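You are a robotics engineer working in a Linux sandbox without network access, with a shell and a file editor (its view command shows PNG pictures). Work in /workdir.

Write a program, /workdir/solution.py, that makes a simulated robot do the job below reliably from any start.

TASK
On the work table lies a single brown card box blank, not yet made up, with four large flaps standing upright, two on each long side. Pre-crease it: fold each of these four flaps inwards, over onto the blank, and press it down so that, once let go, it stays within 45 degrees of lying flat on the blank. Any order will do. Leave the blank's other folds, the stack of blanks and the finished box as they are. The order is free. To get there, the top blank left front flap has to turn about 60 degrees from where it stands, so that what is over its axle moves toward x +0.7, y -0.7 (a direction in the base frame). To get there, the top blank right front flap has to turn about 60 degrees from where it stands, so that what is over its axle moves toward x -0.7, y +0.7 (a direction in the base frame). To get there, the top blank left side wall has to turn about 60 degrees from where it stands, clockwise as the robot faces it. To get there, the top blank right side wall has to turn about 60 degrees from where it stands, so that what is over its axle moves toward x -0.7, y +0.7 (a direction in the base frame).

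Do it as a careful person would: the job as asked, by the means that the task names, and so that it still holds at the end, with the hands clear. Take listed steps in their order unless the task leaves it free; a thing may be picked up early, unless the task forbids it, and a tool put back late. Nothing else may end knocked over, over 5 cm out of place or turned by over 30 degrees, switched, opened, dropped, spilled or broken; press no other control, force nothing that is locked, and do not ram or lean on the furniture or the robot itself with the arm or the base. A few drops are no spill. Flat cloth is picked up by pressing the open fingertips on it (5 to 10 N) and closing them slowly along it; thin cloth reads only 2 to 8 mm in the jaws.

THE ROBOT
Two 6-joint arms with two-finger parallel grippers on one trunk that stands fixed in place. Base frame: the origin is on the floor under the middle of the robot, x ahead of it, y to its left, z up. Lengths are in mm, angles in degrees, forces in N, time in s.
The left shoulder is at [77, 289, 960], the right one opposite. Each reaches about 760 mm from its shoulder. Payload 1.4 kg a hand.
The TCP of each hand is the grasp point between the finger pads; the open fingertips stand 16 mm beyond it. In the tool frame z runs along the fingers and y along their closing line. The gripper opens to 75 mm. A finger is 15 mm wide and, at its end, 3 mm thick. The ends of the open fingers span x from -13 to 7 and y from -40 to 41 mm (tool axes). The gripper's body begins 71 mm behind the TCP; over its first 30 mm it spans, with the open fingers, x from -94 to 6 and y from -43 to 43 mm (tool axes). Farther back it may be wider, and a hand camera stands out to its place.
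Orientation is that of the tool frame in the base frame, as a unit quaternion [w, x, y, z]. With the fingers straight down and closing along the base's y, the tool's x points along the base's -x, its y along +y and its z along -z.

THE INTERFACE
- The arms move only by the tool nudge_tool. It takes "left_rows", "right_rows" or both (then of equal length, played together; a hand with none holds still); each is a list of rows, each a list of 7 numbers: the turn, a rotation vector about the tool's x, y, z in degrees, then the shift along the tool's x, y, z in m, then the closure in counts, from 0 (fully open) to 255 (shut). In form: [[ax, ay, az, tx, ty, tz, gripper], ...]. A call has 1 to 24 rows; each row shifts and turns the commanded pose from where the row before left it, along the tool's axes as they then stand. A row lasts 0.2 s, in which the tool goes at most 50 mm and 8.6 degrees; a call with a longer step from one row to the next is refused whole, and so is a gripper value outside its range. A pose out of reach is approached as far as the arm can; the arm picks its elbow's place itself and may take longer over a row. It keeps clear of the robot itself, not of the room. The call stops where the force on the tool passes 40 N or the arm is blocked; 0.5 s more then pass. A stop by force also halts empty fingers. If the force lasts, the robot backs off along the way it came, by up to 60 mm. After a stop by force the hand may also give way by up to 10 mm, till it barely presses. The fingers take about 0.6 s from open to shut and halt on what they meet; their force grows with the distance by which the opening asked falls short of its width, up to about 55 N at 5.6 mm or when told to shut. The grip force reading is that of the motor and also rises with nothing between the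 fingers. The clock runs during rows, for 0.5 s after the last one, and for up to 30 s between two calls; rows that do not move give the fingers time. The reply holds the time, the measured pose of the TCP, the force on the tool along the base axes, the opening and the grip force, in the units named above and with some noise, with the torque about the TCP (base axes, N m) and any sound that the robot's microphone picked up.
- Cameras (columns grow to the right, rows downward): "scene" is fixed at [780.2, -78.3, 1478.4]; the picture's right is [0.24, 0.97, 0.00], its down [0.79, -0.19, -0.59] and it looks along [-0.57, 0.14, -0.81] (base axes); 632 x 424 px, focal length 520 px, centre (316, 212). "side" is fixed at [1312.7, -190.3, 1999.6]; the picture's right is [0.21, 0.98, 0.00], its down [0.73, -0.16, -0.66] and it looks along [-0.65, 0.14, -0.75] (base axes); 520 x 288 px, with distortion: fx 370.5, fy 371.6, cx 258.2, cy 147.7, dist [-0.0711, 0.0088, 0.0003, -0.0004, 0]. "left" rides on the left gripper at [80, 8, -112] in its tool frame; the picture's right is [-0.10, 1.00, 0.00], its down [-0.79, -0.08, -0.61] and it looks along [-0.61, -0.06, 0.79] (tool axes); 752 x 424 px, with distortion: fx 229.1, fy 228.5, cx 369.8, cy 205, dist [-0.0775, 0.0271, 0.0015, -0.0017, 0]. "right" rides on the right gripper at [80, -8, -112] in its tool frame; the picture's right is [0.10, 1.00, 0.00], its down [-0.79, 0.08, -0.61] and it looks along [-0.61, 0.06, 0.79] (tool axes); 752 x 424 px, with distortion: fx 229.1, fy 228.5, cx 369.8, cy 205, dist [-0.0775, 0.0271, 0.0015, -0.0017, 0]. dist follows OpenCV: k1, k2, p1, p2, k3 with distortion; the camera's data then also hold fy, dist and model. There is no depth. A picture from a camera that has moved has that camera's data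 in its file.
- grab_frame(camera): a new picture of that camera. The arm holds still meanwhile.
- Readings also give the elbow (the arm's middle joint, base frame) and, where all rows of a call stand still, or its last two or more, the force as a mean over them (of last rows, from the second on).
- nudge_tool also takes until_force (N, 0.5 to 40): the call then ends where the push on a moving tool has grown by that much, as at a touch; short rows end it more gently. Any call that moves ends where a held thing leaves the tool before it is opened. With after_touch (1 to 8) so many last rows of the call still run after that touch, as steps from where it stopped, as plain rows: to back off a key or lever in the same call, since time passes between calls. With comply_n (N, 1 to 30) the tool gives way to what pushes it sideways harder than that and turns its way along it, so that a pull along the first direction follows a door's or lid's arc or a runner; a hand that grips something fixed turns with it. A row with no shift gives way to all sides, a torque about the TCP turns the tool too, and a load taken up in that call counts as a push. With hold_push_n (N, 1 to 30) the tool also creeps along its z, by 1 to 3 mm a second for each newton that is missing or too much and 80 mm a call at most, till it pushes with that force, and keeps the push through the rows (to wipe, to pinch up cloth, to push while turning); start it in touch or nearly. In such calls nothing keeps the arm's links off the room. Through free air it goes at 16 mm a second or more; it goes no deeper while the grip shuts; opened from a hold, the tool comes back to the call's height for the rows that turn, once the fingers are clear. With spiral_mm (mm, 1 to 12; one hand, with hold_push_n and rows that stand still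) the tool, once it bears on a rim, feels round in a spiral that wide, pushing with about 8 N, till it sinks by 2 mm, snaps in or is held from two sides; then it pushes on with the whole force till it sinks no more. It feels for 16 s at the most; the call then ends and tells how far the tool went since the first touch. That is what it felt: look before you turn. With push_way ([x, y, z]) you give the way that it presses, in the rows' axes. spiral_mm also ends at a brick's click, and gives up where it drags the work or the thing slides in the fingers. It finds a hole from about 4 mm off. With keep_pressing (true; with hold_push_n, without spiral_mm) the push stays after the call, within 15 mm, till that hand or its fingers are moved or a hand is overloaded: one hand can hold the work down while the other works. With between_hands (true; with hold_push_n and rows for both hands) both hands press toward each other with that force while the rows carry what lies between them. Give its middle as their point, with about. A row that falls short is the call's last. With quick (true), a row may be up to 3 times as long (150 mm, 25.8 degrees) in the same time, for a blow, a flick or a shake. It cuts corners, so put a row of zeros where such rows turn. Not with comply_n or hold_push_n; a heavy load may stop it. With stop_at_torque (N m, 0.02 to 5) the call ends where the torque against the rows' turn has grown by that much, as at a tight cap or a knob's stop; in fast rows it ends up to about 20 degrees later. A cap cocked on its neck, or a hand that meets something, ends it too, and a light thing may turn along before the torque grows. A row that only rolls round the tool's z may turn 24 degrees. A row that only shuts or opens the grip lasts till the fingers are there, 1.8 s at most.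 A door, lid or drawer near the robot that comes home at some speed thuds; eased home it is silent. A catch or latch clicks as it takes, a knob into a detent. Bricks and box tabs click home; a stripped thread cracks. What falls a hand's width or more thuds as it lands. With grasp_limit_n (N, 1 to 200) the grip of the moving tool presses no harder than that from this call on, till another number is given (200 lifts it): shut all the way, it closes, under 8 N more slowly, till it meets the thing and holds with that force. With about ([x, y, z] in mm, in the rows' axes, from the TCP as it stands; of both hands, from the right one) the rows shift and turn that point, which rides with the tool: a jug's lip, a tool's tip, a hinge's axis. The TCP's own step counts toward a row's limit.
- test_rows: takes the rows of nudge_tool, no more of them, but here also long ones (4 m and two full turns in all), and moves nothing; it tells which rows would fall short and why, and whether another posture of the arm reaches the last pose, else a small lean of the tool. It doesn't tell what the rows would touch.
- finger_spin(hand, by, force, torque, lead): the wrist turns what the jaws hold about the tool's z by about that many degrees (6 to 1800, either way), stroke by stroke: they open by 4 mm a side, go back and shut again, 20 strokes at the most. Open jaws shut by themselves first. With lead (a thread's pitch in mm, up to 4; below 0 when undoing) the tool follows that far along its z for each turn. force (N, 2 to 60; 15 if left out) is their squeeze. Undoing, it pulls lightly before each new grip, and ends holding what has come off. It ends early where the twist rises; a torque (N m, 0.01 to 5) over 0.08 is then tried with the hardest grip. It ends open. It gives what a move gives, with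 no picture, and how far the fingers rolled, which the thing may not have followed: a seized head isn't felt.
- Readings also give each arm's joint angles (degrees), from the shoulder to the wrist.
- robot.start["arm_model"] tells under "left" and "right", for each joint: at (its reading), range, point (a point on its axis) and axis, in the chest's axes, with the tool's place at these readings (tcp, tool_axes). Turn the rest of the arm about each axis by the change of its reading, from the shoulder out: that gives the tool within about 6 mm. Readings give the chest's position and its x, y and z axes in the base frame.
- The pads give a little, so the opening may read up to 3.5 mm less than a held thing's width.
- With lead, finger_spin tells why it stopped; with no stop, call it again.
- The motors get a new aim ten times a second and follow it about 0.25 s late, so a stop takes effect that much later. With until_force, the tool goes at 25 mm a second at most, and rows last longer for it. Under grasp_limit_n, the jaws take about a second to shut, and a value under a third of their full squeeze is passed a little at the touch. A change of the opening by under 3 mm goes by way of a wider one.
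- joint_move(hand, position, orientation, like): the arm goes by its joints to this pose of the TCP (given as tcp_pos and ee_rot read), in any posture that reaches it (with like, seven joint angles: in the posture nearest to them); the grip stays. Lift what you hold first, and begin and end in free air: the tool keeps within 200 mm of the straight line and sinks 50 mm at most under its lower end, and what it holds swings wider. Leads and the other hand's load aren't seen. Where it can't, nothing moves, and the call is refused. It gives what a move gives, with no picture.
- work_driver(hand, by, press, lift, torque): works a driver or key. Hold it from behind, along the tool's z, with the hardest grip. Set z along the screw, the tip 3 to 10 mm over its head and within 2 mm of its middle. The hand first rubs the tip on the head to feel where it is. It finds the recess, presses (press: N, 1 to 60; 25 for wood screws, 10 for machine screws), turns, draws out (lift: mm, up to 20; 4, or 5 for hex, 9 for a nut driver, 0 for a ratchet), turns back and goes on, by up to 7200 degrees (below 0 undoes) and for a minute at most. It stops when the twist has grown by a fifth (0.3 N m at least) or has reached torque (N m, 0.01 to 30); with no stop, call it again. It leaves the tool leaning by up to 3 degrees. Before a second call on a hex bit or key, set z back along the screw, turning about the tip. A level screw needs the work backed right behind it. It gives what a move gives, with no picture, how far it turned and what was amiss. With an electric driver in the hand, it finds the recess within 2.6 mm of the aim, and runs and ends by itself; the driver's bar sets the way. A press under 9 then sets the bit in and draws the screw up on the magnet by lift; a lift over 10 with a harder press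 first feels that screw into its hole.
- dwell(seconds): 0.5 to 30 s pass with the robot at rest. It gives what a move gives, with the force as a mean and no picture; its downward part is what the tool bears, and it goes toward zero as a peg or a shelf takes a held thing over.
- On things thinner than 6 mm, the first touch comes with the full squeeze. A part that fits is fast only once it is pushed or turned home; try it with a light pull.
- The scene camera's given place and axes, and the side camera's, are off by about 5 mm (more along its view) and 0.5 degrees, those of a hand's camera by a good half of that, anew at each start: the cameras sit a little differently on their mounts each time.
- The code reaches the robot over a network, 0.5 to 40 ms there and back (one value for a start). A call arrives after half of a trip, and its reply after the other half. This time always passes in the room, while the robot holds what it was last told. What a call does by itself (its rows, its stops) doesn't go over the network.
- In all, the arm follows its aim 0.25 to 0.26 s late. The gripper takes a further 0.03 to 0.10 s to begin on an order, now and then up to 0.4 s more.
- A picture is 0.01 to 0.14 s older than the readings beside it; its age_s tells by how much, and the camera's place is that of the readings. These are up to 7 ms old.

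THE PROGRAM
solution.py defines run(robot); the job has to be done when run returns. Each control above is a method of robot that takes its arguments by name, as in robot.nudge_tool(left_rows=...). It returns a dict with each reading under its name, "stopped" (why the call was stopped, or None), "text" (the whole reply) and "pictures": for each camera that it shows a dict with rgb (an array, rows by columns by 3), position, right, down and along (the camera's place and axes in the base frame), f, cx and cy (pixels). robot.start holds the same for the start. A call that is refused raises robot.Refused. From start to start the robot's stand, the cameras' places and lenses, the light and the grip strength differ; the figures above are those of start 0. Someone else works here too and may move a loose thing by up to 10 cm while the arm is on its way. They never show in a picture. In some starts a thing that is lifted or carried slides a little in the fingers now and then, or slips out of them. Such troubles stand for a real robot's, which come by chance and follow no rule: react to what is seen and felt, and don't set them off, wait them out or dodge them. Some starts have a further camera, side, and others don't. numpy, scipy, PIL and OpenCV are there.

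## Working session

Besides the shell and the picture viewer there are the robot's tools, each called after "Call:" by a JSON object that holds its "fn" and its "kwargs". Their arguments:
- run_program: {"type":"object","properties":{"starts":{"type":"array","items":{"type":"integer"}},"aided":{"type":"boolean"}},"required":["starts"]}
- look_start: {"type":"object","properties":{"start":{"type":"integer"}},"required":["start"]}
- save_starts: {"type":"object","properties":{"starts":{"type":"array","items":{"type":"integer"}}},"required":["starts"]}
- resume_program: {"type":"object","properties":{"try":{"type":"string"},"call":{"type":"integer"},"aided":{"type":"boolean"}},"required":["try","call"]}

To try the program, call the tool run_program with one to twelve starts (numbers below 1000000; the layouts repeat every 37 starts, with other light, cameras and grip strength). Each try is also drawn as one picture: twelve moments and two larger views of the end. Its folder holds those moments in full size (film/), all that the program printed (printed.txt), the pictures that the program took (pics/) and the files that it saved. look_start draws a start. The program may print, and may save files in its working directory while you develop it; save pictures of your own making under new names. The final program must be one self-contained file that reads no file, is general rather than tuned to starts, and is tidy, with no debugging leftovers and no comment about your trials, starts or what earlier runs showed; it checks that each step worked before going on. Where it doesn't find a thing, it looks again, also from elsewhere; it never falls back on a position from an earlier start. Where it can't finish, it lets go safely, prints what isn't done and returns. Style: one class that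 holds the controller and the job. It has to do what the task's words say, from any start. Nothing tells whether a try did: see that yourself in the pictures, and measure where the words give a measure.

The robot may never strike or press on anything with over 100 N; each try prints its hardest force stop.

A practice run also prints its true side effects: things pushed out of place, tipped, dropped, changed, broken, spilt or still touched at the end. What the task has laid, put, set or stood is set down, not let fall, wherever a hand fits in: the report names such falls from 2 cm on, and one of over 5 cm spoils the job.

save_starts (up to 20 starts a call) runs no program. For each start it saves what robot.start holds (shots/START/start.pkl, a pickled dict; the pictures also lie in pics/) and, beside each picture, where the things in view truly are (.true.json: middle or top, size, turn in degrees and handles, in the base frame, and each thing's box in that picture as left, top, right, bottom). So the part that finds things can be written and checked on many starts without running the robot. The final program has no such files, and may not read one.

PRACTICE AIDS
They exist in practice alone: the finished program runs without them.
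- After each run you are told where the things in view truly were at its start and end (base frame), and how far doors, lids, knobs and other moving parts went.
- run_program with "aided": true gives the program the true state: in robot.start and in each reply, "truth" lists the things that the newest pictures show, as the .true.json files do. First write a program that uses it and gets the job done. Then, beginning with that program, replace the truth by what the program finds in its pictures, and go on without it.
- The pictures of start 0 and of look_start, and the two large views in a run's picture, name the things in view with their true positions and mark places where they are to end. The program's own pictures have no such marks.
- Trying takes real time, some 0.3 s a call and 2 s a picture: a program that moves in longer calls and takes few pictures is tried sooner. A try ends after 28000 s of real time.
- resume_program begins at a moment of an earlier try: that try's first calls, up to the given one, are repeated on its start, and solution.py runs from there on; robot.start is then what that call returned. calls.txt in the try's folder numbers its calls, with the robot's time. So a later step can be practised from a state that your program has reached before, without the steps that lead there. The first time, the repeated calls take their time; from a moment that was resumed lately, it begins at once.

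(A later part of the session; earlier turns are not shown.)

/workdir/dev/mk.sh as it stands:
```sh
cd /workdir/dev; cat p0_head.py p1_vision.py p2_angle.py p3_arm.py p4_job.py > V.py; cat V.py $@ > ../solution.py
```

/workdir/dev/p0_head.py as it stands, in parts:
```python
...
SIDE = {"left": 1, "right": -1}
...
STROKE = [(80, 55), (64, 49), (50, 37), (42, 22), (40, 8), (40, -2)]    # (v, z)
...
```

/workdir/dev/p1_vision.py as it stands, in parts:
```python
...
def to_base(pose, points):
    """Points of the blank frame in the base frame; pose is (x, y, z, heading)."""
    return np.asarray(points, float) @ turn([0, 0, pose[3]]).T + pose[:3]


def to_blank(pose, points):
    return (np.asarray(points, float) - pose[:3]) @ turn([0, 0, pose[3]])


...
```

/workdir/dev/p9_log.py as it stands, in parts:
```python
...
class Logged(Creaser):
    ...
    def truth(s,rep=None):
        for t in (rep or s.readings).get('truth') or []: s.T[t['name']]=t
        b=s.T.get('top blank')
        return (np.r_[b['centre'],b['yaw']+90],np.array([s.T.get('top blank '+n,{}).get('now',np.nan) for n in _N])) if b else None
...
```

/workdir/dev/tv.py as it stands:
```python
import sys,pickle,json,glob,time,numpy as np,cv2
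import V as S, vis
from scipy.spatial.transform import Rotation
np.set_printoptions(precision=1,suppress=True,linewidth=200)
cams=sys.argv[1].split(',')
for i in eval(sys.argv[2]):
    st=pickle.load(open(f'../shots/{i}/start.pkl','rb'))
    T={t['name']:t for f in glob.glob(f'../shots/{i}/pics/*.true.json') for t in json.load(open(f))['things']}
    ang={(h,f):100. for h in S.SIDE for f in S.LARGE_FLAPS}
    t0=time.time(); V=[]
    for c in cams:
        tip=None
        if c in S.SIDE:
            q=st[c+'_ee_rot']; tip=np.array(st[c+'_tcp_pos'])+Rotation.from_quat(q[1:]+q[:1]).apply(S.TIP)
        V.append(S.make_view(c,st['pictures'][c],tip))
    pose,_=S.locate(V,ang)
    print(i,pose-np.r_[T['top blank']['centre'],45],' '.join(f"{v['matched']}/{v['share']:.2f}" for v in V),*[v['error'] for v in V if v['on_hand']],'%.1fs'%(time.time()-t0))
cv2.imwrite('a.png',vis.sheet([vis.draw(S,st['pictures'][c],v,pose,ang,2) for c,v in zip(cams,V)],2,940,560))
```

View /workdir/dev/a.png

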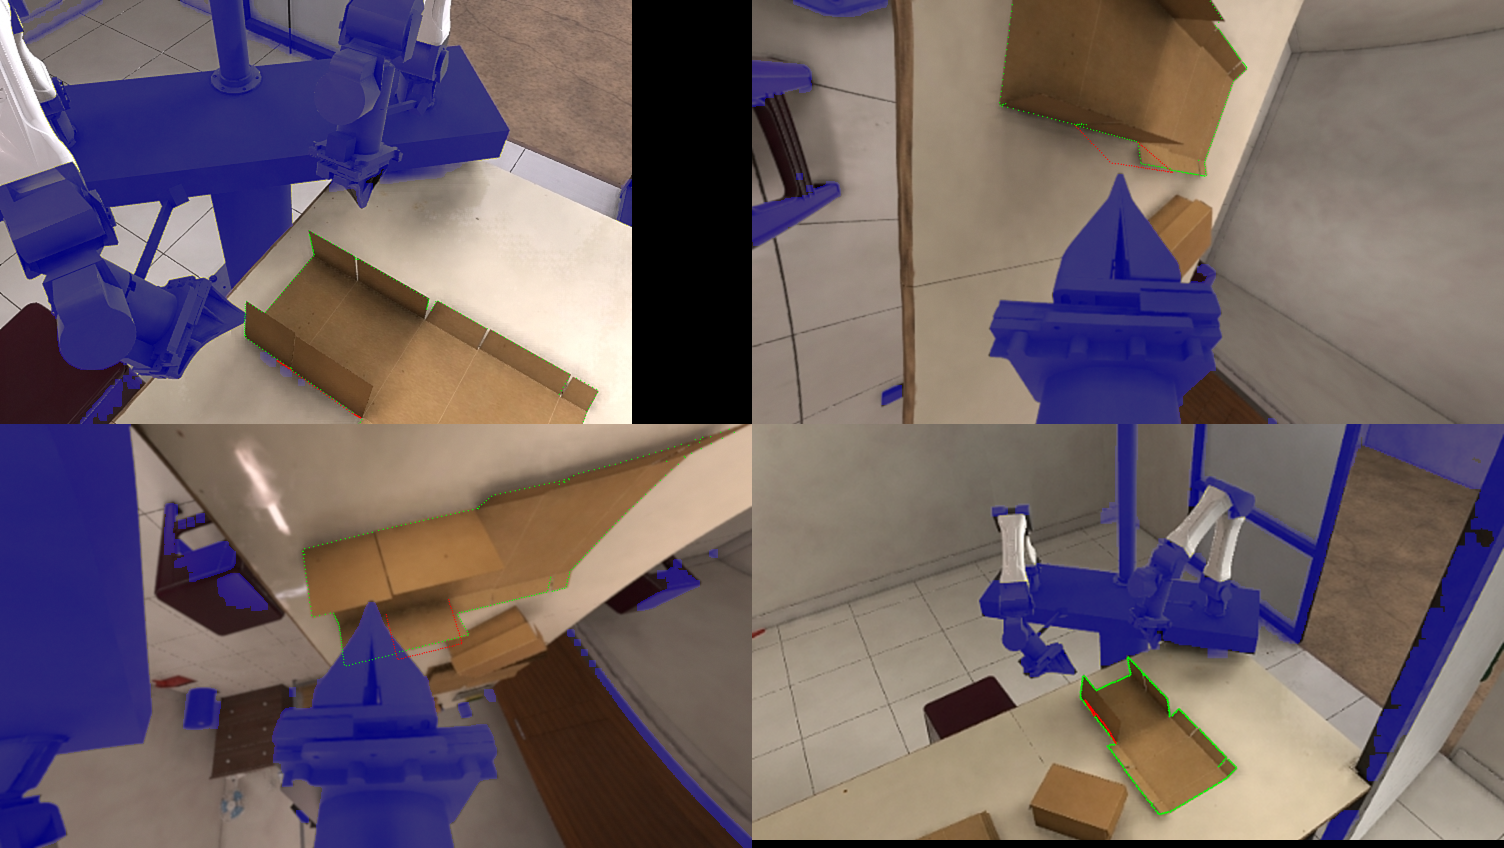

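```bash
cd /workdir/dev
cat > p8_faulty.py <<'E'
class Faulty(Logged):
    rng=np.random.default_rng(); spoil=False; tries={}
    def crease(s,flap):
        s.tries[flap]=s.tries.get(flap,0)+1; s.spoil=s.tries[flap]<=2
        return super().crease(flap)
    def move(s,goals,*a,**k):
        if s.spoil and len(goals)==len(STROKE):
            cut={h:int(s.rng.choice([0,1,2,3,5] if s.tries[list(s.tries)[-1]]==1 else [1,2,3,5,5])) for h in SIDE}; print('SPOIL',cut)
            goals=[{h:goals[min(i,cut[h])][h] for h in SIDE} for i in range(len(goals))]
            ok=super().move(goals,*a,**k)
            up={h:(t+[0,0,0],R) for h,(t,R) in s.aim.items()}
            for h in SIDE:
                b=to_blank(s.pose,up[h][0]); up[h]=(to_base(s.pose,[b[0],b[1]+SIDE[h]*25,max(b[2],0)+50]),up[h][1])
            super().move([up],10); s.skip=True
            return ok
        if getattr(s,'skip',False): goals=goals[-1:]; s.skip=False
        return super().move(goals,*a,**k)
    def press(s): return True if s.spoil else super().press()
    def look(s,pictures=None):
        ok=super().look(pictures); tr=s.truth()
        if tr and not np.isnan(tr[1]).any(): s.angles=dict(zip(s.angles,tr[1].tolist())); s.seen=set(s.angles)
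        return ok
def run(robot):
    try: Faulty(robot).run()
    finally: print('\n'*3000)
E
sh mk.sh p9_log.py p8_faulty.py
```

```text
(no output)
```

Call:
{"fn": "run_program", "kwargs": {"starts": [1,6,9,11,13,17], "aided": true}}

```text
start 1: the program ran to its end; ended at 148 s after 80 calls; force stops 0; side effects: none; picture: runs/009_start1/film.png
truly, at the start (base frame, mm): top blank left front flap middle [321.0, 106.0, 801.0], turned to 99.8 degrees (shut 90.0, open 0.0); top blank right front flap middle [431.0, -4.0, 801.0], turned to 99.8 degrees (shut 90.0, open 0.0); top blank left side wall middle [390.0, 176.0, 800.0], turned to 99.9 degrees (shut 90.0, open 0.0); top blank right side wall middle [501.0, 64.0, 800.0], turned to 99.9 degrees (shut 90.0, open 0.0); top blank front wall middle [376.0, 51.0, 760.0], turned to 0.0 degrees (shut 90.0, open 0.0); top blank middle [445.0, 120.0, 760.0], turned -45.0 degrees; top blank left back flap middle [446.0, 260.0, 770.0], turned to 35.9 degrees (shut 90.0, open 0.0); top blank back wall middle [515.0, 190.0, 760.0], turned to -0.0 degrees (shut 90.0, open 0.0); top blank left lid flap middle [514.0, 332.0, 770.0], turned to 37.8 degrees (shut 90.0, open 0.0); top blank right back flap middle [586.0, 120.0, 769.0], turned to 28.9 degrees (shut 90.0, open 0.0); top blank lid middle [586.0, 261.0, 760.0], turned to -0.0 degrees (shut 90.0, open 0.0); top blank left lip tab middle [569.0, 386.0, 770.0], turned to 36.2 degrees (shut 90.0, open 0.0); top blank right lid flap middle [658.0, 188.0, 768.0], turned to 27.9 degrees (shut 90.0, open 0.0)
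truly, at the end (base frame, mm): top blank left front flap middle [350.0, 80.0, 768.0], turned to 169.4 degrees (shut 90.0, open 0.0); top blank right front flap middle [412.0, 18.0, 768.0], turned to 169.4 degrees (shut 90.0, open 0.0); top blank left side wall middle [418.0, 151.0, 768.0], turned to 169.2 degrees (shut 90.0, open 0.0); top blank right side wall middle [483.0, 86.0, 768.0], turned to 169.4 degrees (shut 90.0, open 0.0); top blank front wall middle [381.0, 49.0, 760.0], turned to 0.0 degrees (shut 90.0, open 0.0); top blank middle [450.0, 118.0, 760.0], turned -45.0 degrees; top blank left back flap middle [451.0, 258.0, 770.0], turned to 36.1 degrees (shut 90.0, open 0.0); top blank back wall middle [520.0, 188.0, 760.0], turned to -0.0 degrees (shut 90.0, open 0.0); top blank left lid flap middle [519.0, 330.0, 770.0], turned to 37.9 degrees (shut 90.0, open 0.0); top blank right back flap middle [591.0, 118.0, 769.0], turned to 28.8 degrees (shut 90.0, open 0.0); top blank lid middle [591.0, 258.0, 760.0], turned to -0.0 degrees (shut 90.0, open 0.0); top blank left lip tab middle [574.0, 383.0, 770.0], turned to 36.1 degrees (shut 90.0, open 0.0)
truly, parts that move: top blank left front flap turns from 90 (shut) to 0 (open) degrees: 99.8 at the start, 99.8 to 176 on the way, 169.4 at the end; top blank right front flap turns from 90 (shut) to 0 (open) degrees: 99.8 at the start, 99.8 to 176 on the way, 169.4 at the end; top blank left side wall turns from 90 (shut) to 0 (open) degrees: 99.9 at the start, 99.9 to 176 on the way, 169.2 at the end; top blank right side wall turns from 90 (shut) to 0 (open) degrees: 99.9 at the start, 99.9 to 176 on the way, 169.4 at the end; top blank front wall turns from 90 (shut) to 0 (open) degrees: 0 at the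 start, 0 to 0.1 on the way, 0 at the end; top blank left back flap turns from 90 (shut) to 0 (open) degrees: 35.9 at the start, 35.9 to 36.1 on the way, 36.1 at the end; top blank back wall turns from 90 (shut) to 0 (open) degrees: -0 at the start, -0.1 to -0 on the way, -0 at the end; top blank left lid flap turns from 90 (shut) to 0 (open) degrees: 37.8 at the start, 37.8 to 37.9 on the way, 37.9 at the end

start 6: the program ran to its end; ended at 126 s after 69 calls; force stops 0; side effects: none; picture: runs/009_start6/film.png
truly, at the start (base frame, mm): top blank left front flap middle [392.0, 35.0, 801.0], turned to 99.8 degrees (shut 90.0, open 0.0); top blank right front flap middle [502.0, -75.0, 801.0], turned to 99.8 degrees (shut 90.0, open 0.0); top blank left side wall middle [460.0, 105.0, 800.0], turned to 99.9 degrees (shut 90.0, open 0.0); top blank right side wall middle [572.0, -6.0, 800.0], turned to 99.9 degrees (shut 90.0, open 0.0); top blank front wall middle [447.0, -20.0, 760.0], turned to 0.0 degrees (shut 90.0, open 0.0); top blank left back flap middle [516.0, 189.0, 770.0], turned to 35.9 degrees (shut 90.0, open 0.0); top blank middle [516.0, 49.0, 760.0], turned -45.0 degrees; top blank back wall middle [586.0, 119.0, 760.0], turned to -0.0 degrees (shut 90.0, open 0.0); top blank left lid flap middle [585.0, 261.0, 770.0], turned to 37.8 degrees (shut 90.0, open 0.0); top blank lid middle [656.0, 190.0, 760.0], turned to -0.0 degrees (shut 90.0, open 0.0); top blank right back flap middle [656.0, 49.0, 769.0], turned to 28.9 degrees (shut 90.0, open 0.0); top blank left lip tab middle [640.0, 315.0, 770.0], turned to 36.2 degrees (shut 90.0, open 0.0)
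truly, at the end (base frame, mm): top blank left front flap middle [440.0, -3.0, 768.0], turned to 169.4 degrees (shut 90.0, open 0.0); top blank right front flap middle [502.0, -64.0, 768.0], turned to 169.4 degrees (shut 90.0, open 0.0); top blank left side wall middle [507.0, 69.0, 768.0], turned to 169.3 degrees (shut 90.0, open 0.0); top blank right side wall middle [573.0, 4.0, 768.0], turned to 169.4 degrees (shut 90.0, open 0.0); top blank front wall middle [471.0, -33.0, 760.0], turned to 0.0 degrees (shut 90.0, open 0.0); top blank left back flap middle [540.0, 176.0, 770.0], turned to 36.1 degrees (shut 90.0, open 0.0); top blank middle [540.0, 36.0, 760.0], turned -45.0 degrees; top blank back wall middle [610.0, 106.0, 760.0], turned to -0.0 degrees (shut 90.0, open 0.0); top blank left lid flap middle [608.0, 249.0, 770.0], turned to 37.9 degrees (shut 90.0, open 0.0); top blank right back flap middle [680.0, 37.0, 769.0], turned to 28.8 degrees (shut 90.0, open 0.0); top blank lid middle [680.0, 177.0, 760.0], turned to -0.0 degrees (shut 90.0, open 0.0); top blank left lip tab middle [662.0, 302.0, 770.0], turned to 36.1 degrees (shut 90.0, open 0.0)
truly, parts that move: top blank left front flap turns from 90 (shut) to 0 (open) degrees: 99.8 at the start, 99.8 to 176 on the way, 169.4 at the end; top blank right front flap turns from 90 (shut) to 0 (open) degrees: 99.8 at the start, 99.8 to 175.8 on the way, 169.4 at the end; top blank left side wall turns from 90 (shut) to 0 (open) degrees: 99.9 at the start, 99.9 to 176 on the way, 169.3 at the end; top blank right side wall turns from 90 (shut) to 0 (open) degrees: 99.9 at the start, 99.9 to 176 on the way, 169.4 at the end; top blank front wall turns from 90 (shut) to 0 (open) degrees: 0 at the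 start, 0 to 0.1 on the way, 0 at the end; top blank left back flap turns from 90 (shut) to 0 (open) degrees: 35.9 at the start, 35.9 to 36.1 on the way, 36.1 at the end; top blank back wall turns from 90 (shut) to 0 (open) degrees: -0 at the start, -0 to -0 on the way, -0 at the end; top blank left lid flap turns from 90 (shut) to 0 (open) degrees: 37.8 at the start, 37.8 to 37.9 on the way, 37.9 at the end

start 9: the program ran to its end; ended at 127 s after 66 calls; force stops 0; side effects: none; picture: runs/009_start9/film.png
truly, at the start (base frame, mm): top blank left front flap middle [392.0, 35.0, 801.0], turned to 99.8 degrees (shut 90.0, open 0.0); top blank right front flap middle [502.0, -75.0, 801.0], turned to 99.8 degrees (shut 90.0, open 0.0); top blank left side wall middle [460.0, 105.0, 800.0], turned to 99.9 degrees (shut 90.0, open 0.0); top blank right side wall middle [572.0, -6.0, 800.0], turned to 99.9 degrees (shut 90.0, open 0.0); top blank front wall middle [447.0, -20.0, 760.0], turned to 0.0 degrees (shut 90.0, open 0.0); top blank left back flap middle [516.0, 189.0, 770.0], turned to 35.9 degrees (shut 90.0, open 0.0); top blank middle [516.0, 49.0, 760.0], turned -45.0 degrees; top blank back wall middle [586.0, 119.0, 760.0], turned to -0.0 degrees (shut 90.0, open 0.0); top blank left lid flap middle [585.0, 261.0, 770.0], turned to 37.8 degrees (shut 90.0, open 0.0); top blank right back flap middle [656.0, 49.0, 769.0], turned to 28.9 degrees (shut 90.0, open 0.0); top blank lid middle [656.0, 190.0, 760.0], turned to -0.0 degrees (shut 90.0, open 0.0); top blank left lip tab middle [640.0, 315.0, 770.0], turned to 36.2 degrees (shut 90.0, open 0.0)
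truly, at the end (base frame, mm): top blank left front flap middle [439.0, 4.0, 768.0], turned to 169.4 degrees (shut 90.0, open 0.0); top blank right front flap middle [503.0, -56.0, 768.0], turned to 169.4 degrees (shut 90.0, open 0.0); top blank left side wall middle [503.0, 77.0, 768.0], turned to 169.2 degrees (shut 90.0, open 0.0); top blank right side wall middle [571.0, 15.0, 768.0], turned to 169.6 degrees (shut 90.0, open 0.0); top blank front wall middle [471.0, -26.0, 760.0], turned to 0.0 degrees (shut 90.0, open 0.0); top blank left back flap middle [532.0, 185.0, 770.0], turned to 36.1 degrees (shut 90.0, open 0.0); top blank middle [537.0, 46.0, 760.0], turned -43.0 degrees; top blank back wall middle [604.0, 119.0, 760.0], turned to -0.0 degrees (shut 90.0, open 0.0); top blank left lid flap middle [597.0, 261.0, 770.0], turned to 37.9 degrees (shut 90.0, open 0.0); top blank lid middle [671.0, 192.0, 760.0], turned to -0.0 degrees (shut 90.0, open 0.0); top blank right back flap middle [677.0, 52.0, 769.0], turned to 28.8 degrees (shut 90.0, open 0.0); top blank left lip tab middle [650.0, 317.0, 770.0], turned to 36.1 degrees (shut 90.0, open 0.0)
truly, parts that move: top blank left front flap turns from 90 (shut) to 0 (open) degrees: 99.8 at the start, 99.8 to 176 on the way, 169.4 at the end; top blank right front flap turns from 90 (shut) to 0 (open) degrees: 99.8 at the start, 99.8 to 176 on the way, 169.4 at the end; top blank left side wall turns from 90 (shut) to 0 (open) degrees: 99.9 at the start, 99.9 to 176 on the way, 169.2 at the end; top blank right side wall turns from 90 (shut) to 0 (open) degrees: 99.9 at the start, 99.9 to 176 on the way, 169.6 at the end; top blank front wall turns from 90 (shut) to 0 (open) degrees: 0 at the start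, 0 to 0 on the way, 0 at the end; top blank left back flap turns from 90 (shut) to 0 (open) degrees: 35.9 at the start, 35.9 to 36.1 on the way, 36.1 at the end; top blank back wall turns from 90 (shut) to 0 (open) degrees: -0 at the start, -0 to -0 on the way, -0 at the end; top blank left lid flap turns from 90 (shut) to 0 (open) degrees: 37.8 at the start, 37.8 to 37.9 on the way, 37.9 at the end

start 11: the program ran to its end; ended at 112 s after 59 calls; force stops 0; side effects: none; picture: runs/009_start11/film.png
truly, at the start (base frame, mm): top blank left front flap middle [356.0, 70.0, 801.0], turned to 99.8 degrees (shut 90.0, open 0.0); top blank right front flap middle [466.0, -40.0, 801.0], turned to 99.8 degrees (shut 90.0, open 0.0); top blank left side wall middle [425.0, 141.0, 800.0], turned to 99.9 degrees (shut 90.0, open 0.0); top blank right side wall middle [537.0, 29.0, 800.0], turned to 99.9 degrees (shut 90.0, open 0.0); top blank front wall middle [412.0, 16.0, 760.0], turned to 0.0 degrees (shut 90.0, open 0.0); top blank left back flap middle [481.0, 224.0, 770.0], turned to 35.9 degrees (shut 90.0, open 0.0); top blank middle [481.0, 85.0, 760.0], turned -45.0 degrees; top blank back wall middle [551.0, 155.0, 760.0], turned to -0.0 degrees (shut 90.0, open 0.0); top blank left lid flap middle [549.0, 297.0, 770.0], turned to 37.8 degrees (shut 90.0, open 0.0); top blank right back flap middle [621.0, 84.0, 769.0], turned to 28.9 degrees (shut 90.0, open 0.0); top blank lid middle [621.0, 225.0, 760.0], turned to -0.0 degrees (shut 90.0, open 0.0); top blank left lip tab middle [604.0, 350.0, 770.0], turned to 36.2 degrees (shut 90.0, open 0.0); kraft box lid lip middle [738.0, 36.0, 824.0], turned to 79.0 degrees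 (shut 90.0, open 0.0)
truly, at the end (base frame, mm): top blank left front flap middle [402.0, 62.0, 768.0], turned to 169.4 degrees (shut 90.0, open 0.0); top blank right front flap middle [457.0, -7.0, 768.0], turned to 169.4 degrees (shut 90.0, open 0.0); top blank left side wall middle [477.0, 125.0, 768.0], turned to 169.0 degrees (shut 90.0, open 0.0); top blank right side wall middle [535.0, 53.0, 768.0], turned to 169.7 degrees (shut 90.0, open 0.0); top blank front wall middle [429.0, 28.0, 760.0], turned to 0.0 degrees (shut 90.0, open 0.0); top blank middle [506.0, 89.0, 760.0], turned -51.0 degrees; top blank left back flap middle [521.0, 228.0, 770.0], turned to 36.1 degrees (shut 90.0, open 0.0); top blank back wall middle [582.0, 151.0, 760.0], turned to -0.0 degrees (shut 90.0, open 0.0); top blank right back flap middle [645.0, 74.0, 769.0], turned to 28.8 degrees (shut 90.0, open 0.0); top blank left lid flap middle [596.0, 293.0, 770.0], turned to 37.9 degrees (shut 90.0, open 0.0); top blank lid middle [660.0, 214.0, 760.0], turned to -0.0 degrees (shut 90.0, open 0.0); kraft box lid lip middle [738.0, 36.0, 824.0], turned to 79.0 degrees (shut 90.0, open 0.0)
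truly, parts that move: top blank left front flap turns from 90 (shut) to 0 (open) degrees: 99.8 at the start, 99.8 to 176 on the way, 169.4 at the end; top blank right front flap turns from 90 (shut) to 0 (open) degrees: 99.8 at the start, 99.8 to 176 on the way, 169.4 at the end; top blank left side wall turns from 90 (shut) to 0 (open) degrees: 99.9 at the start, 99.9 to 176 on the way, 169 at the end; top blank right side wall turns from 90 (shut) to 0 (open) degrees: 99.9 at the start, 99.9 to 176 on the way, 169.7 at the end; top blank front wall turns from 90 (shut) to 0 (open) degrees: 0 at the start, 0 to 0.1 on the way, 0 at the end; top blank left back flap turns from 90 (shut) to 0 (open) degrees: 35.9 at the start, 35.9 to 36.1 on the way, 36.1 at the end; top blank back wall turns from 90 (shut) to 0 (open) degrees: -0 at the start, -0 to -0 on the way, -0 at the end; top blank left lid flap turns from 90 (shut) to 0 (open) degrees: 37.8 at the start, 37.8 to 37.9 on the way, 37.9 at the end

start 13: the program ran to its end; ended at 130 s after 73 calls; force stops 0; side effects: none; picture: runs/009_start13/film.png
truly, at the start (base frame, mm): top blank left front flap middle [321.0, 106.0, 801.0], turned to 99.8 degrees (shut 90.0, open 0.0); top blank right front flap middle [431.0, -4.0, 801.0], turned to 99.8 degrees (shut 90.0, open 0.0); top blank left side wall middle [390.0, 176.0, 800.0], turned to 99.9 degrees (shut 90.0, open 0.0); top blank right side wall middle [501.0, 64.0, 800.0], turned to 99.9 degrees (shut 90.0, open 0.0); top blank front wall middle [376.0, 51.0, 760.0], turned to 0.0 degrees (shut 90.0, open 0.0); top blank left back flap middle [446.0, 260.0, 770.0], turned to 35.9 degrees (shut 90.0, open 0.0);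 top blank middle [446.0, 120.0, 760.0], turned -45.0 degrees; top blank left lid flap middle [514.0, 332.0, 770.0], turned to 37.8 degrees (shut 90.0, open 0.0); top blank back wall middle [515.0, 190.0, 760.0], turned to -0.0 degrees (shut 90.0, open 0.0); top blank left lip tab middle [569.0, 386.0, 770.0], turned to 36.2 degrees (shut 90.0, open 0.0); top blank lid middle [586.0, 260.0, 760.0], turned to -0.0 degrees (shut 90.0, open 0.0); top blank right back flap middle [586.0, 120.0, 769.0], turned to 28.9 degrees (shut 90.0, open 0.0); top blank lid lip middle [640.0, 314.0, 760.0], turned to 0.0 degrees (shut 90.0, open 0.0); kraft box right lip tab middle [707.0, -17.0, 821.0], turned to 90.0 degrees (shut 90.0, open 0.0); top blank right lid flap middle [658.0, 188.0, 768.0], turned to 27.9 degrees (shut 90.0, open 0.0); kraft box lid lip middle [703.0, 72.0, 824.0], turned to 79.0 degrees (shut 90.0, open 0.0)
truly, at the end (base frame, mm): top blank left front flap middle [352.0, 100.0, 768.0], turned to 169.4 degrees (shut 90.0, open 0.0); top blank right front flap middle [405.0, 31.0, 768.0], turned to 169.4 degrees (shut 90.0, open 0.0); top blank left side wall middle [429.0, 162.0, 768.0], turned to 169.3 degrees (shut 90.0, open 0.0); top blank right side wall middle [485.0, 89.0, 768.0], turned to 169.5 degrees (shut 90.0, open 0.0); top blank front wall middle [379.0, 66.0, 760.0], turned to 0.0 degrees (shut 90.0, open 0.0); top blank left back flap middle [475.0, 264.0, 770.0], turned to 36.1 degrees (shut 90.0, open 0.0); top blank middle [457.0, 125.0, 760.0], turned -53.0 degrees; top blank left lid flap middle [552.0, 327.0, 770.0], turned to 37.9 degrees (shut 90.0, open 0.0); top blank back wall middle [535.0, 185.0, 760.0], turned to -0.0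 degrees (shut 90.0, open 0.0); top blank right back flap middle [596.0, 107.0, 769.0], turned to 28.8 degrees (shut 90.0, open 0.0); top blank lid middle [614.0, 246.0, 760.0], turned to -0.0 degrees (shut 90.0, open 0.0); top blank left lip tab middle [614.0, 372.0, 770.0], turned to 36.1 degrees (shut 90.0, open 0.0); kraft box lid lip middle [703.0, 72.0, 824.0], turned to 79.0 degrees (shut 90.0, open 0.0); top blank lid lip middle [674.0, 292.0, 760.0], turned to 0.0 degrees (shut 90.0, open 0.0); kraft box front wall middle [709.0, 71.0, 801.0], turned to 90.3 degrees (shut 90.0, open 0.0); top blank right lid flap middle [677.0, 164.0, 768.0], turned to 27.8 degrees (shut 90.0, open 0.0)
truly, parts that move: top blank left front flap turns from 90 (shut) to 0 (open) degrees: 99.8 at the start, 99.8 to 176 on the way, 169.4 at the end; top blank right front flap turns from 90 (shut) to 0 (open) degrees: 99.8 at the start, 99.8 to 176 on the way, 169.4 at the end; top blank left side wall turns from 90 (shut) to 0 (open) degrees: 99.9 at the start, 99.9 to 176 on the way, 169.3 at the end; top blank right side wall turns from 90 (shut) to 0 (open) degrees: 99.9 at the start, 99.9 to 176 on the way, 169.5 at the end; top blank front wall turns from 90 (shut) to 0 (open) degrees: 0 at the start, 0 to 0.1 on the way, 0 at the end; top blank left back flap turns from 90 (shut) to 0 (open) degrees: 35.9 at the start, 35.9 to 36.1 on the way, 36.1 at the end; top blank left lid flap turns from 90 (shut) to 0 (open) degrees: 37.8 at the start, 37.8 to 37.9 on the way, 37.9 at the end; top blank back wall turns from 90 (shut) to 0 (open) degrees: -0 at the start, -0.1 to -0 on the way, -0 at the end

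start 17: the program ran to its end; ended at 82 s after 42 calls; force stops 0; side effects: none; picture: runs/009_start17/film.png
truly, at the start (base frame, mm): top blank left front flap middle [321.0, 106.0, 801.0], turned to 99.8 degrees (shut 90.0, open 0.0); top blank right front flap middle [431.0, -4.0, 801.0], turned to 99.8 degrees (shut 90.0, open 0.0); top blank left side wall middle [390.0, 176.0, 800.0], turned to 99.9 degrees (shut 90.0, open 0.0); top blank right side wall middle [501.0, 64.0, 800.0], turned to 99.9 degrees (shut 90.0, open 0.0); top blank left back flap middle [446.0, 260.0, 770.0], turned to 35.9 degrees (shut 90.0, open 0.0); top blank left lid flap middle [514.0, 332.0, 770.0], turned to 37.8 degrees (shut 90.0, open 0.0); top blank front wall middle [376.0, 51.0, 760.0], turned to 0.0 degrees (shut 90.0, open 0.0); top blank back wall middle [515.0, 190.0, 760.0], turned to -0.0 degrees (shut 90.0, open 0.0); top blank middle [446.0, 120.0, 760.0], turned -45.0 degrees; top blank left lip tab middle [569.0, 386.0, 770.0], turned to 36.2 degrees (shut 90.0, open 0.0); top blank lid middle [586.0, 260.0, 760.0], turned to -0.0 degrees (shut 90.0, open 0.0); top blank right back flap middle [586.0, 120.0, 769.0], turned to 28.9 degrees (shut 90.0, open 0.0); top blank lid lip middle [640.0, 314.0, 760.0], turned to 0.0 degrees (shut 90.0, open 0.0); top blank right lid flap middle [658.0, 188.0, 768.0], turned to 27.9 degrees (shut 90.0, open 0.0); top blank right lip tab middle [711.0, 243.0, 769.0], turned to 30.9 degrees (shut 90.0, open 0.0); kraft box lid lip middle [703.0, 72.0, 824.0], turned to 79.0 degrees (shut 90.0, open 0.0)
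truly, at the end (base frame, mm): top blank left front flap middle [350.0, 91.0, 768.0], turned to 169.4 degrees (shut 90.0, open 0.0); top blank right front flap middle [412.0, 23.0, 779.0], turned to 153.1 degrees (shut 90.0, open 0.0); top blank left side wall middle [421.0, 159.0, 768.0], turned to 169.5 degrees (shut 90.0, open 0.0); top blank right side wall middle [486.0, 88.0, 780.0], turned to 150.5 degrees (shut 90.0, open 0.0); top blank left back flap middle [458.0, 264.0, 770.0], turned to 36.1 degrees (shut 90.0, open 0.0); top blank left lid flap middle [529.0, 334.0, 770.0], turned to 37.9 degrees (shut 90.0, open 0.0); top blank front wall middle [380.0, 59.0, 760.0], turned to 0.0 degrees (shut 90.0, open 0.0); top blank middle [452.0, 125.0, 760.0], turned -47.0 degrees; top blank back wall middle [525.0, 192.0, 760.0], turned to -0.0 degrees (shut 90.0, open 0.0); top blank left lip tab middle [586.0, 385.0, 770.0], turned to 36.1 degrees (shut 90.0, open 0.0); top blank lid middle [598.0, 259.0, 760.0], turned to -0.0 degrees (shut 90.0, open 0.0); top blank right back flap middle [592.0, 119.0, 769.0], turned to 28.9 degrees (shut 90.0, open 0.0); top blank lid lip middle [654.0, 311.0, 760.0], turned to 0.0 degrees (shut 90.0, open 0.0); top blank right lid flap middle [668.0, 184.0, 768.0], turned to 27.8 degrees (shut 90.0, open 0.0); top blank right lip tab middle [723.0, 237.0, 769.0], turned to 30.9 degrees (shut 90.0, open 0.0); kraft box lid lip middle [703.0, 72.0, 824.0], turned to 79.0 degrees (shut 90.0, open 0.0)
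truly, parts that move: top blank left front flap turns from 90 (shut) to 0 (open) degrees: 99.8 at the start, 99.8 to 176 on the way, 169.4 at the end; top blank right front flap turns from 90 (shut) to 0 (open) degrees: 99.8 at the start, 99.8 to 156.9 on the way, 153.1 at the end; top blank left side wall turns from 90 (shut) to 0 (open) degrees: 99.9 at the start, 99.9 to 176 on the way, 169.5 at the end; top blank right side wall turns from 90 (shut) to 0 (open) degrees: 99.9 at the start, 99.9 to 154.1 on the way, 150.5 at the end; top blank left back flap turns from 90 (shut) to 0 (open) degrees: 35.9 at the start, 35.9 to 36.1 on the way, 36.1 at the end; top blank left lid flap turns from 90 (shut) to 0 (open) degrees: 37.8 at the start, 37.8 to 37.9 on the way, 37.9 at the end; top blank front wall turns from 90 (shut) to 0 (open) degrees: 0 at the start, 0 to 0.1 on the way, 0 at the end; top blank back wall turns from 90 (shut) to 0 (open) degrees: -0 at the start, -0 to -0 on the way, -0 at the end
```

```bash
cd /workdir; ls; ls dev runs; cat dev/mk.sh; cat dev/p0_head.py dev/p1_vision.py
```

```text
dev
pics
runs
shots
solution.py
start0
dev:
L.py
V.py
a.png
b.png
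e1.py
e2.py
e3.py
explib.py
f1.py
kin.py
m_scene_0.png
m_scene_12.png
m_scene_24.png
m_scene_36.png
m_side_0.png
m_side_12.png
m_side_24.png
m_side_36.png
mk.sh
o1.txt
o2.txt
o3.txt
o4.txt
p0_head.py
p1_vision.py
p2_angle.py
p3_arm.py
p4_job.py
p8_faulty.py
p9_log.py
summ.py
t1.py
t2.py
tl.py
tr.py
tv.py
vis.py

runs:
003_start2
004_start1
005_start0
005_start4
005_start5
006_start0
007_start0
008_start0
008_start4
009_start1
009_start11
009_start13
009_start17
009_start6
009_start9
cd /workdir/dev; cat p0_head.py p1_vision.py p2_angle.py p3_arm.py p4_job.py > V.py; cat V.py $@ > ../solution.py
"""Pre-crease a box blank: fold its four large flaps inwards and press them down.

The blank lies loose, so the two hands fold opposite flaps at the same time and
their pushes cancel. A model of the blank is fitted to the pictures to find it,
to learn where each fingertip truly is, and to measure the flaps afterwards.

Blank frame: origin in the middle of the box's bottom, u from the front wall
toward the lid, v toward the left flaps, z up. Lengths in mm, angles in degrees.
"""
import itertools

import cv2
import numpy as np
from scipy import ndimage
from scipy.spatial.transform import Rotation

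SIDE = {"left": 1, "right": -1}

# The blank. Flat panels: (from u, to u, half width). Flaps: (from u, to u, v of the fold, length).
FLAT_PANELS = [(-139, -57, 85), (-57, 57, 85.5), (57, 141, 85), (141, 257, 89), (257, 291, 87.3)]
LARGE_FLAPS = {"front flap": (-139, -58, 85, 83), "side wall": (-56, 56, 85.5, 81)}
SMALL_FLAPS = [(58, 139, 85, 34), (143, 253, 89, 32), (259, 290, 87.3, 34)]
SMALL_FLAP_ANGLE = {"left": 36, "right": 29}
UPRIGHT, CREASED = 100.0, 170.0     # flap angles: 0 is spread out, 180 flat on the blank
CREASED_ENOUGH = 150.0              # the task asks for 135; the rest covers the measuring error
TABLE_HEIGHT = 760.0
HEADING = 45.0                      # of the u axis, as the task's fold directions give it

# The shut hand in tool axes: its fingertip, and balls (x, y, z, radius) that fill the rest.
SHUT = 255
TIP = np.array([-3.0, 0.0, 16.0])
HAND_BALLS = np.array(
    [(x, y, -65, 12) for x in (-4, -84) for y in (-20, 20)]
    + [(x, y, -88, 15) for x in (-20, -70) for y in (-32, 32)]
    + [(-44, 0, z, 36) for z in (-125, -165, -205)]
    + [(35, 0, -125, 12), (88, 0, -122, 24)], float)

# The left fingertip's way in the blank frame; the right one mirrors it.
HOVER = (-100, 115, 140)
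PUSH_AT = {"front flap": -100, "side wall": -20}                        # u
BESIDE, LIFTED, HOLDING = (110, 55), (58, 50), (40, -12)                # (v, z)
STROKE = [(80, 55), (64, 49), (50, 37), (42, 22), (40, 8), (40, -2)]    # (v, z)
PRESS_FORCE = 5.0                   # N

# Other places for the left hand to look from: fingertip in the base frame, forward lean.
LOOKOUTS = [((320, 300, 990), 15), ((390, 150, 1000), 25)]
ROUNDS = 8


# ---------------------------------------------------------------- model of the blank

def turn(vector):
    """Rotation matrix of a rotation vector in degrees."""
    return Rotation.from_rotvec(vector, degrees=True).as_matrix()


def to_base(pose, points):
    """Points of the blank frame in the base frame; pose is (x, y, z, heading)."""
    return np.asarray(points, float) @ turn([0, 0, pose[3]]).T + pose[:3]


def to_blank(pose, points):
    return (np.asarray(points, float) - pose[:3]) @ turn([0, 0, pose[3]])


def flap_panel(shape, hand, angle):
    """A flap as a rectangle: corner, edge along the fold, edge away from the fold."""
    u0, u1, fold, length = shape
    a = np.radians(angle)
    return np.array([[u0, SIDE[hand] * fold, 0], [u1 - u0, 0, 0],
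                     [0, SIDE[hand] * length * np.cos(a), length * np.sin(a)]])


def blank_panels(angles):
    """All rectangles of the blank; angles maps (hand, flap) to the angle of a large flap."""
    panels = [np.array([[u0, -w, 0], [u1 - u0, 0, 0], [0, 2 * w, 0]]) for u0, u1, w in FLAT_PANELS]
    panels += [flap_panel(s, hand, SMALL_FLAP_ANGLE[hand]) for s in SMALL_FLAPS for hand in SIDE]
    panels += [flap_panel(LARGE_FLAPS[flap], hand, a) for (hand, flap), a in angles.items()]
    return np.array(panels, float)


def edge_points(start, edge, spacing):
    """Evenly spaced points on an edge, each with the edge's direction."""
    length = np.linalg.norm(edge)
    count = max(1, round(length / spacing))
    points = start + np.outer((np.arange(count) + 0.5) / count, edge)
    return np.hstack([points, np.tile(edge / length, (count, 1))])


def rim_points(angles, spacing):
    """Points, with directions, on all edges that can be part of the blank's outline."""
    panels = blank_panels(angles)
    edges = [(panels[0, 0], panels[0, 2])]
    last = panels[len(FLAT_PANELS) - 1]
    edges.append((last[0] + last[1], last[2]))
    for corner, along, out in panels[len(FLAT_PANELS):]:
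        edges += [(corner, along), (corner + out, along), (corner, out), (corner + along, out)]
    rim = np.vstack([edge_points(start, edge, spacing) for start, edge in edges])
    return rim[:, :3], rim[:, 3:]


def covered(eye, points, panels, up_to=np.inf):
    """Whether the ray from eye through each point meets a panel; the point lies at 1 on it."""
    corner, along, out = panels[:, 0], panels[:, 1], panels[:, 2]
    normal = np.cross(along, out)
    rays = points - eye
    reach = ((corner - eye) * normal).sum(1) / (rays @ normal.T + 1e-9)
    hit = eye + reach[..., None] * rays[:, None] - corner
    a = (hit * along).sum(2) / (along ** 2).sum(1)
    b = (hit * out).sum(2) / (out ** 2).sum(1)
    return ((reach > 0) & (reach < up_to) & (np.abs(a - 0.5) < 0.52) & (np.abs(b - 0.5) < 0.5)).any(1)


# ---------------------------------------------------------------- pictures

def make_view(camera, picture, fingertip):
    """A picture made ready for fitting; fingertip is given for a hand's camera.

    "warmth" is high on brown card whatever the shade, and NaN on the dark grey robot.
    "error" is a turn about "pivot" and a shift: from the room to where this camera sees it.
    """
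    logs = np.log(cv2.GaussianBlur(picture["rgb"].astype(np.float32), (0, 0), 0.7) + 8)
    warmth, light = logs[..., 0] - logs[..., 2], logs.mean(2)
    bright = np.percentile(light, 85)
    robot = (light < bright - 0.65) & (warmth < np.median(warmth[light >= bright]) + 0.12)
    robot = cv2.morphologyEx(robot.astype(np.uint8), cv2.MORPH_OPEN, np.ones((5, 5), np.uint8))
    warmth[cv2.dilate(robot, np.ones((3, 3), np.uint8)) > 0] = np.nan
    on_hand = fingertip is not None
    position = np.array(picture["position"], float)
    return {"camera": camera, "warmth": warmth, "light": light, "on_hand": on_hand, "position": position,
            "axes": np.array([picture["right"], picture["down"], picture["along"]], float),
            "focal": np.array([picture["f"], picture.get("fy", picture["f"])]),
            "centre": np.array([picture["cx"], picture["cy"]]),
            "dist": picture.get("dist", np.zeros(5)),
            "pivot": fingertip if on_hand else position, "error": np.zeros(6),
            "spread": np.repeat([3.0, 8.0] if on_hand else [0.4, 5.0], 3)}


def project(view, points, error=None):
    """Pixels of base-frame points; NaN for points far outside the camera's field."""
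    error = view["error"] if error is None else error
    seen = (points - view["pivot"]) @ turn(error[:3]).T + view["pivot"] + error[3:]
    local = (seen - view["position"]) @ view["axes"].T
    depth = np.where(local[..., 2] > 10, local[..., 2], np.nan)
    x, y = local[..., 0] / depth, local[..., 1] / depth
    r2 = x * x + y * y
    k1, k2, p1, p2, k3 = view["dist"]
    gain = np.where(r2 < 4, 1 + r2 * (k1 + r2 * (k2 + r2 * k3)), np.nan)
    bent = np.stack([x * gain + 2 * p1 * x * y + p2 * (r2 + 2 * x * x),
                     y * gain + 2 * p2 * x * y + p1 * (r2 + 2 * y * y)], -1)
    return bent * view["focal"] + view["centre"]


def eye_of(view, pose):
    """The camera's corrected place in the blank frame."""
    arm = view["position"] - view["pivot"] - view["error"][3:]
    return to_blank(pose, arm @ turn(view["error"][:3]) + view["pivot"])


def sample(image, pixels):
    """Image values at pixels (x, y); NaN outside the picture."""
    where = np.nan_to_num(np.moveaxis(pixels, -1, 0)[::-1], nan=-9)
    return ndimage.map_coordinates(image, where, order=1, cval=np.nan)


def edge_normals(view, pose, points, directions):
    """Pixels of edge points, and unit normals of the edges in the picture."""
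    pixels = project(view, to_base(pose, points))
    along = project(view, to_base(pose, points + directions)) - pixels
    along /= np.linalg.norm(along, axis=1, keepdims=True) + 1e-9
    return pixels, along[:, ::-1] * [1, -1]


def outline(view, pose, angles, spacing=9):
    """The blank's outline as this camera sees it: points, their pixels and outward normals."""
    points, directions = rim_points(angles, spacing)
    eye, panels = eye_of(view, pose), blank_panels(angles)
    across = np.cross(directions, points - eye)
    across *= 4 / np.linalg.norm(across, axis=1, keepdims=True)
    plus, minus = covered(eye, points + across, panels), covered(eye, points - across, panels)
    pixels, normals = edge_normals(view, pose, points, directions)
    beyond = points + np.where(plus[:, None], -across, across)
    normals *= np.sign(((project(view, to_base(pose, beyond)) - pixels) * normals).sum(1, keepdims=True))
    keep = (plus != minus) & np.isfinite(normals).all(1)
    return points[keep], pixels[keep], normals[keep]


# ---------------------------------------------------------------- finding the blank

def search_table(views, angles, step=6.0, margin=14.0):
    """Rough pose of the blank: where card lies inside the model's outline and none outside."""
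    xs, ys = np.arange(150, 800, step), np.arange(-500, 500, step)
    pad = int(380 / step)
    wide = [np.arange(-pad, len(axis) + pad) * step + axis[0] for axis in (xs, ys)]
    ground = np.stack(np.meshgrid(*wide, indexing="ij"), -1)
    spots = []                      # (point on the blank, point just off it)
    for corner, along, out in blank_panels(angles)[len(FLAT_PANELS):]:
        inward = out * margin / np.linalg.norm(out)
        for point in edge_points(corner + out, along, 30)[:, :3]:
            spots.append((point - inward, point + inward))
            if np.linalg.norm(out) > 50:
                fold, aside = point - out, np.array([0, np.sign(corner[1]) * margin, 0])
                spots.append((fold - aside, fold + aside))
    for u, way in ((FLAT_PANELS[0][0], -margin), (FLAT_PANELS[-1][1], margin)):
        spots += [([u - way, v, 0], [u + way, v, 0]) for v in np.linspace(-70, 70, 7)]
    spots = np.array(spots, float)
    levels = np.round(spots[..., 2] / 10).astype(int)
    headings = HEADING + np.arange(-60, 61, 4)
    total = np.zeros((len(headings), len(xs), len(ys)), np.float32)
    for view in views:
        layers = {level: sample(view["warmth"], project(view, np.dstack(
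            [ground, np.full(ground.shape[:2], TABLE_HEIGHT + 10 * level)]))) for level in np.unique(levels)}
        score = np.zeros_like(total)
        for plane, heading in zip(score, headings):
            cells = np.round((spots @ turn([0, 0, heading]).T)[..., :2] / step).astype(int) + pad
            for pair, pair_levels in zip(cells, levels):
                on, off = (layers[level][i:i + len(xs), j:j + len(ys)] for (i, j), level in zip(pair, pair_levels))
                plane += np.nan_to_num(np.clip(on - off, -0.35, 0.35))
        if view["on_hand"]:
            score = ndimage.maximum_filter(score, (3, 7, 7))
        total += ndimage.gaussian_filter(score, (0.5, 1, 1))
    k, i, j = np.unravel_index(total.argmax(), total.shape)
    return np.array([xs[i], ys[j], TABLE_HEIGHT, headings[k]])


def aim_camera(view, pose, angles):
    """Rough turn of a hand's camera that lays the model's outline on the picture's."""
    points, _, normals = outline(view, pose, angles, 14)
    points = to_base(pose, points)

    def merit(error):
        pixels = project(view, points, error)
        contrast = sum(np.nan_to_num(np.clip(sample(view["warmth"], pixels - gap * normals)
                                             - sample(view["warmth"], pixels + gap * normals), -0.35, 0.35))
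                       for gap in (4, 9))
        return contrast.sum() - 0.3 * ((error / view["spread"]) ** 2).sum()

    for reach, count, first in ((6, 7, 0), (12, 5, 3), (1.5, 3, 0)):
        trials = np.tile(view["error"], (count ** 3, 1))
        trials[:, first:first + 3] += list(itertools.product(np.linspace(-reach, reach, count), repeat=3))
        view["error"] = max(trials, key=merit)


def match_outline(view, pose, angles, reach):
    """Card edges within reach pixels of the outline: points, pixels, normals, and how many were in view."""
    points, pixels, normals = outline(view, pose, angles)
    offsets = np.arange(-reach - 3, reach + 3.1, 0.5)
    profile = sample(view["warmth"], pixels[:, None] + offsets[:, None] * normals[:, None])
    drop = (profile[:, :-12] + profile[:, 2:-10] + profile[:, 4:-8]
            - profile[:, 8:-4] - profile[:, 10:-2] - profile[:, 12:]) / 3
    offsets = offsets[6:-6]
    in_view = np.isfinite(drop[:, len(offsets) // 2])
    drop = np.nan_to_num(drop)
    best = (drop * (1 - 0.4 * np.abs(offsets) / reach * (reach > 4))).argmax(1)
    found = (drop[np.arange(len(best)), best] > 0.14) & (best > 0) & (best < len(offsets) - 1)
    return points[found], (pixels + offsets[best, None] * normals)[found], normals[found], in_view.sum()


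def fit_outline(views, pose, angles, reaches):
    """Refine the blank's pose and each camera's error together; returns the pose."""
    state = np.concatenate([pose] + [view["error"] for view in views])
    usual = np.concatenate([pose[:2], [TABLE_HEIGHT], pose[3:], np.zeros(len(state) - 4)])
    spread = np.concatenate([[100, 100, 10, 30]] + [view["spread"] for view in views])
    for reach in reaches:
        normal, pull = np.diag(spread ** -2.0), (usual - state) / spread ** 2
        for n, view in enumerate(views):
            points, pixels, normals, _ = match_outline(view, state[:4], angles, reach)
            own = np.r_[0:4, 4 + 6 * n:10 + 6 * n]

            def misses(values):
                seen = project(view, to_base(values[:4], points), values[4:])
                return np.nan_to_num(((seen - pixels) * normals).sum(1))

            miss = misses(state[own])
            slope = np.array([(misses(state[own] + 0.01 * e) - miss) / 0.01 for e in np.eye(10)])
            weight = 0.2 / (1 + (miss / (0.35 * reach)) ** 2) ** 2
            normal[np.ix_(own, own)] += (slope * weight) @ slope.T
            pull[own] -= (slope * weight) @ miss
        state = state + np.linalg.solve(normal, pull)
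        for n, view in enumerate(views):
            view["error"] = state[4 + 6 * n:10 + 6 * n]
    for view in views:
        points, _, _, in_view = match_outline(view, state[:4], angles, 2.5)
        view["matched"], view["share"] = len(points), len(points) / max(in_view, 1)
    return state[:4]


def locate(views, angles):
    """The blank's pose and the views that bear it out; none of them if it was not found."""
    pose = search_table(views, angles)
    pose = fit_outline([view for view in views if not view["on_hand"]], pose, angles, (12, 8, 5))
    for view in views:
        if view["on_hand"]:
            aim_camera(view, pose, angles)
    pose = fit_outline(views, pose, angles, (14, 12, 10, 8, 6, 5, 4))
    good = [view for view in views if view["matched"] > 30 and view["share"] > 0.6]
    return fit_outline(good, pose, angles, (4, 3, 3)), good
```

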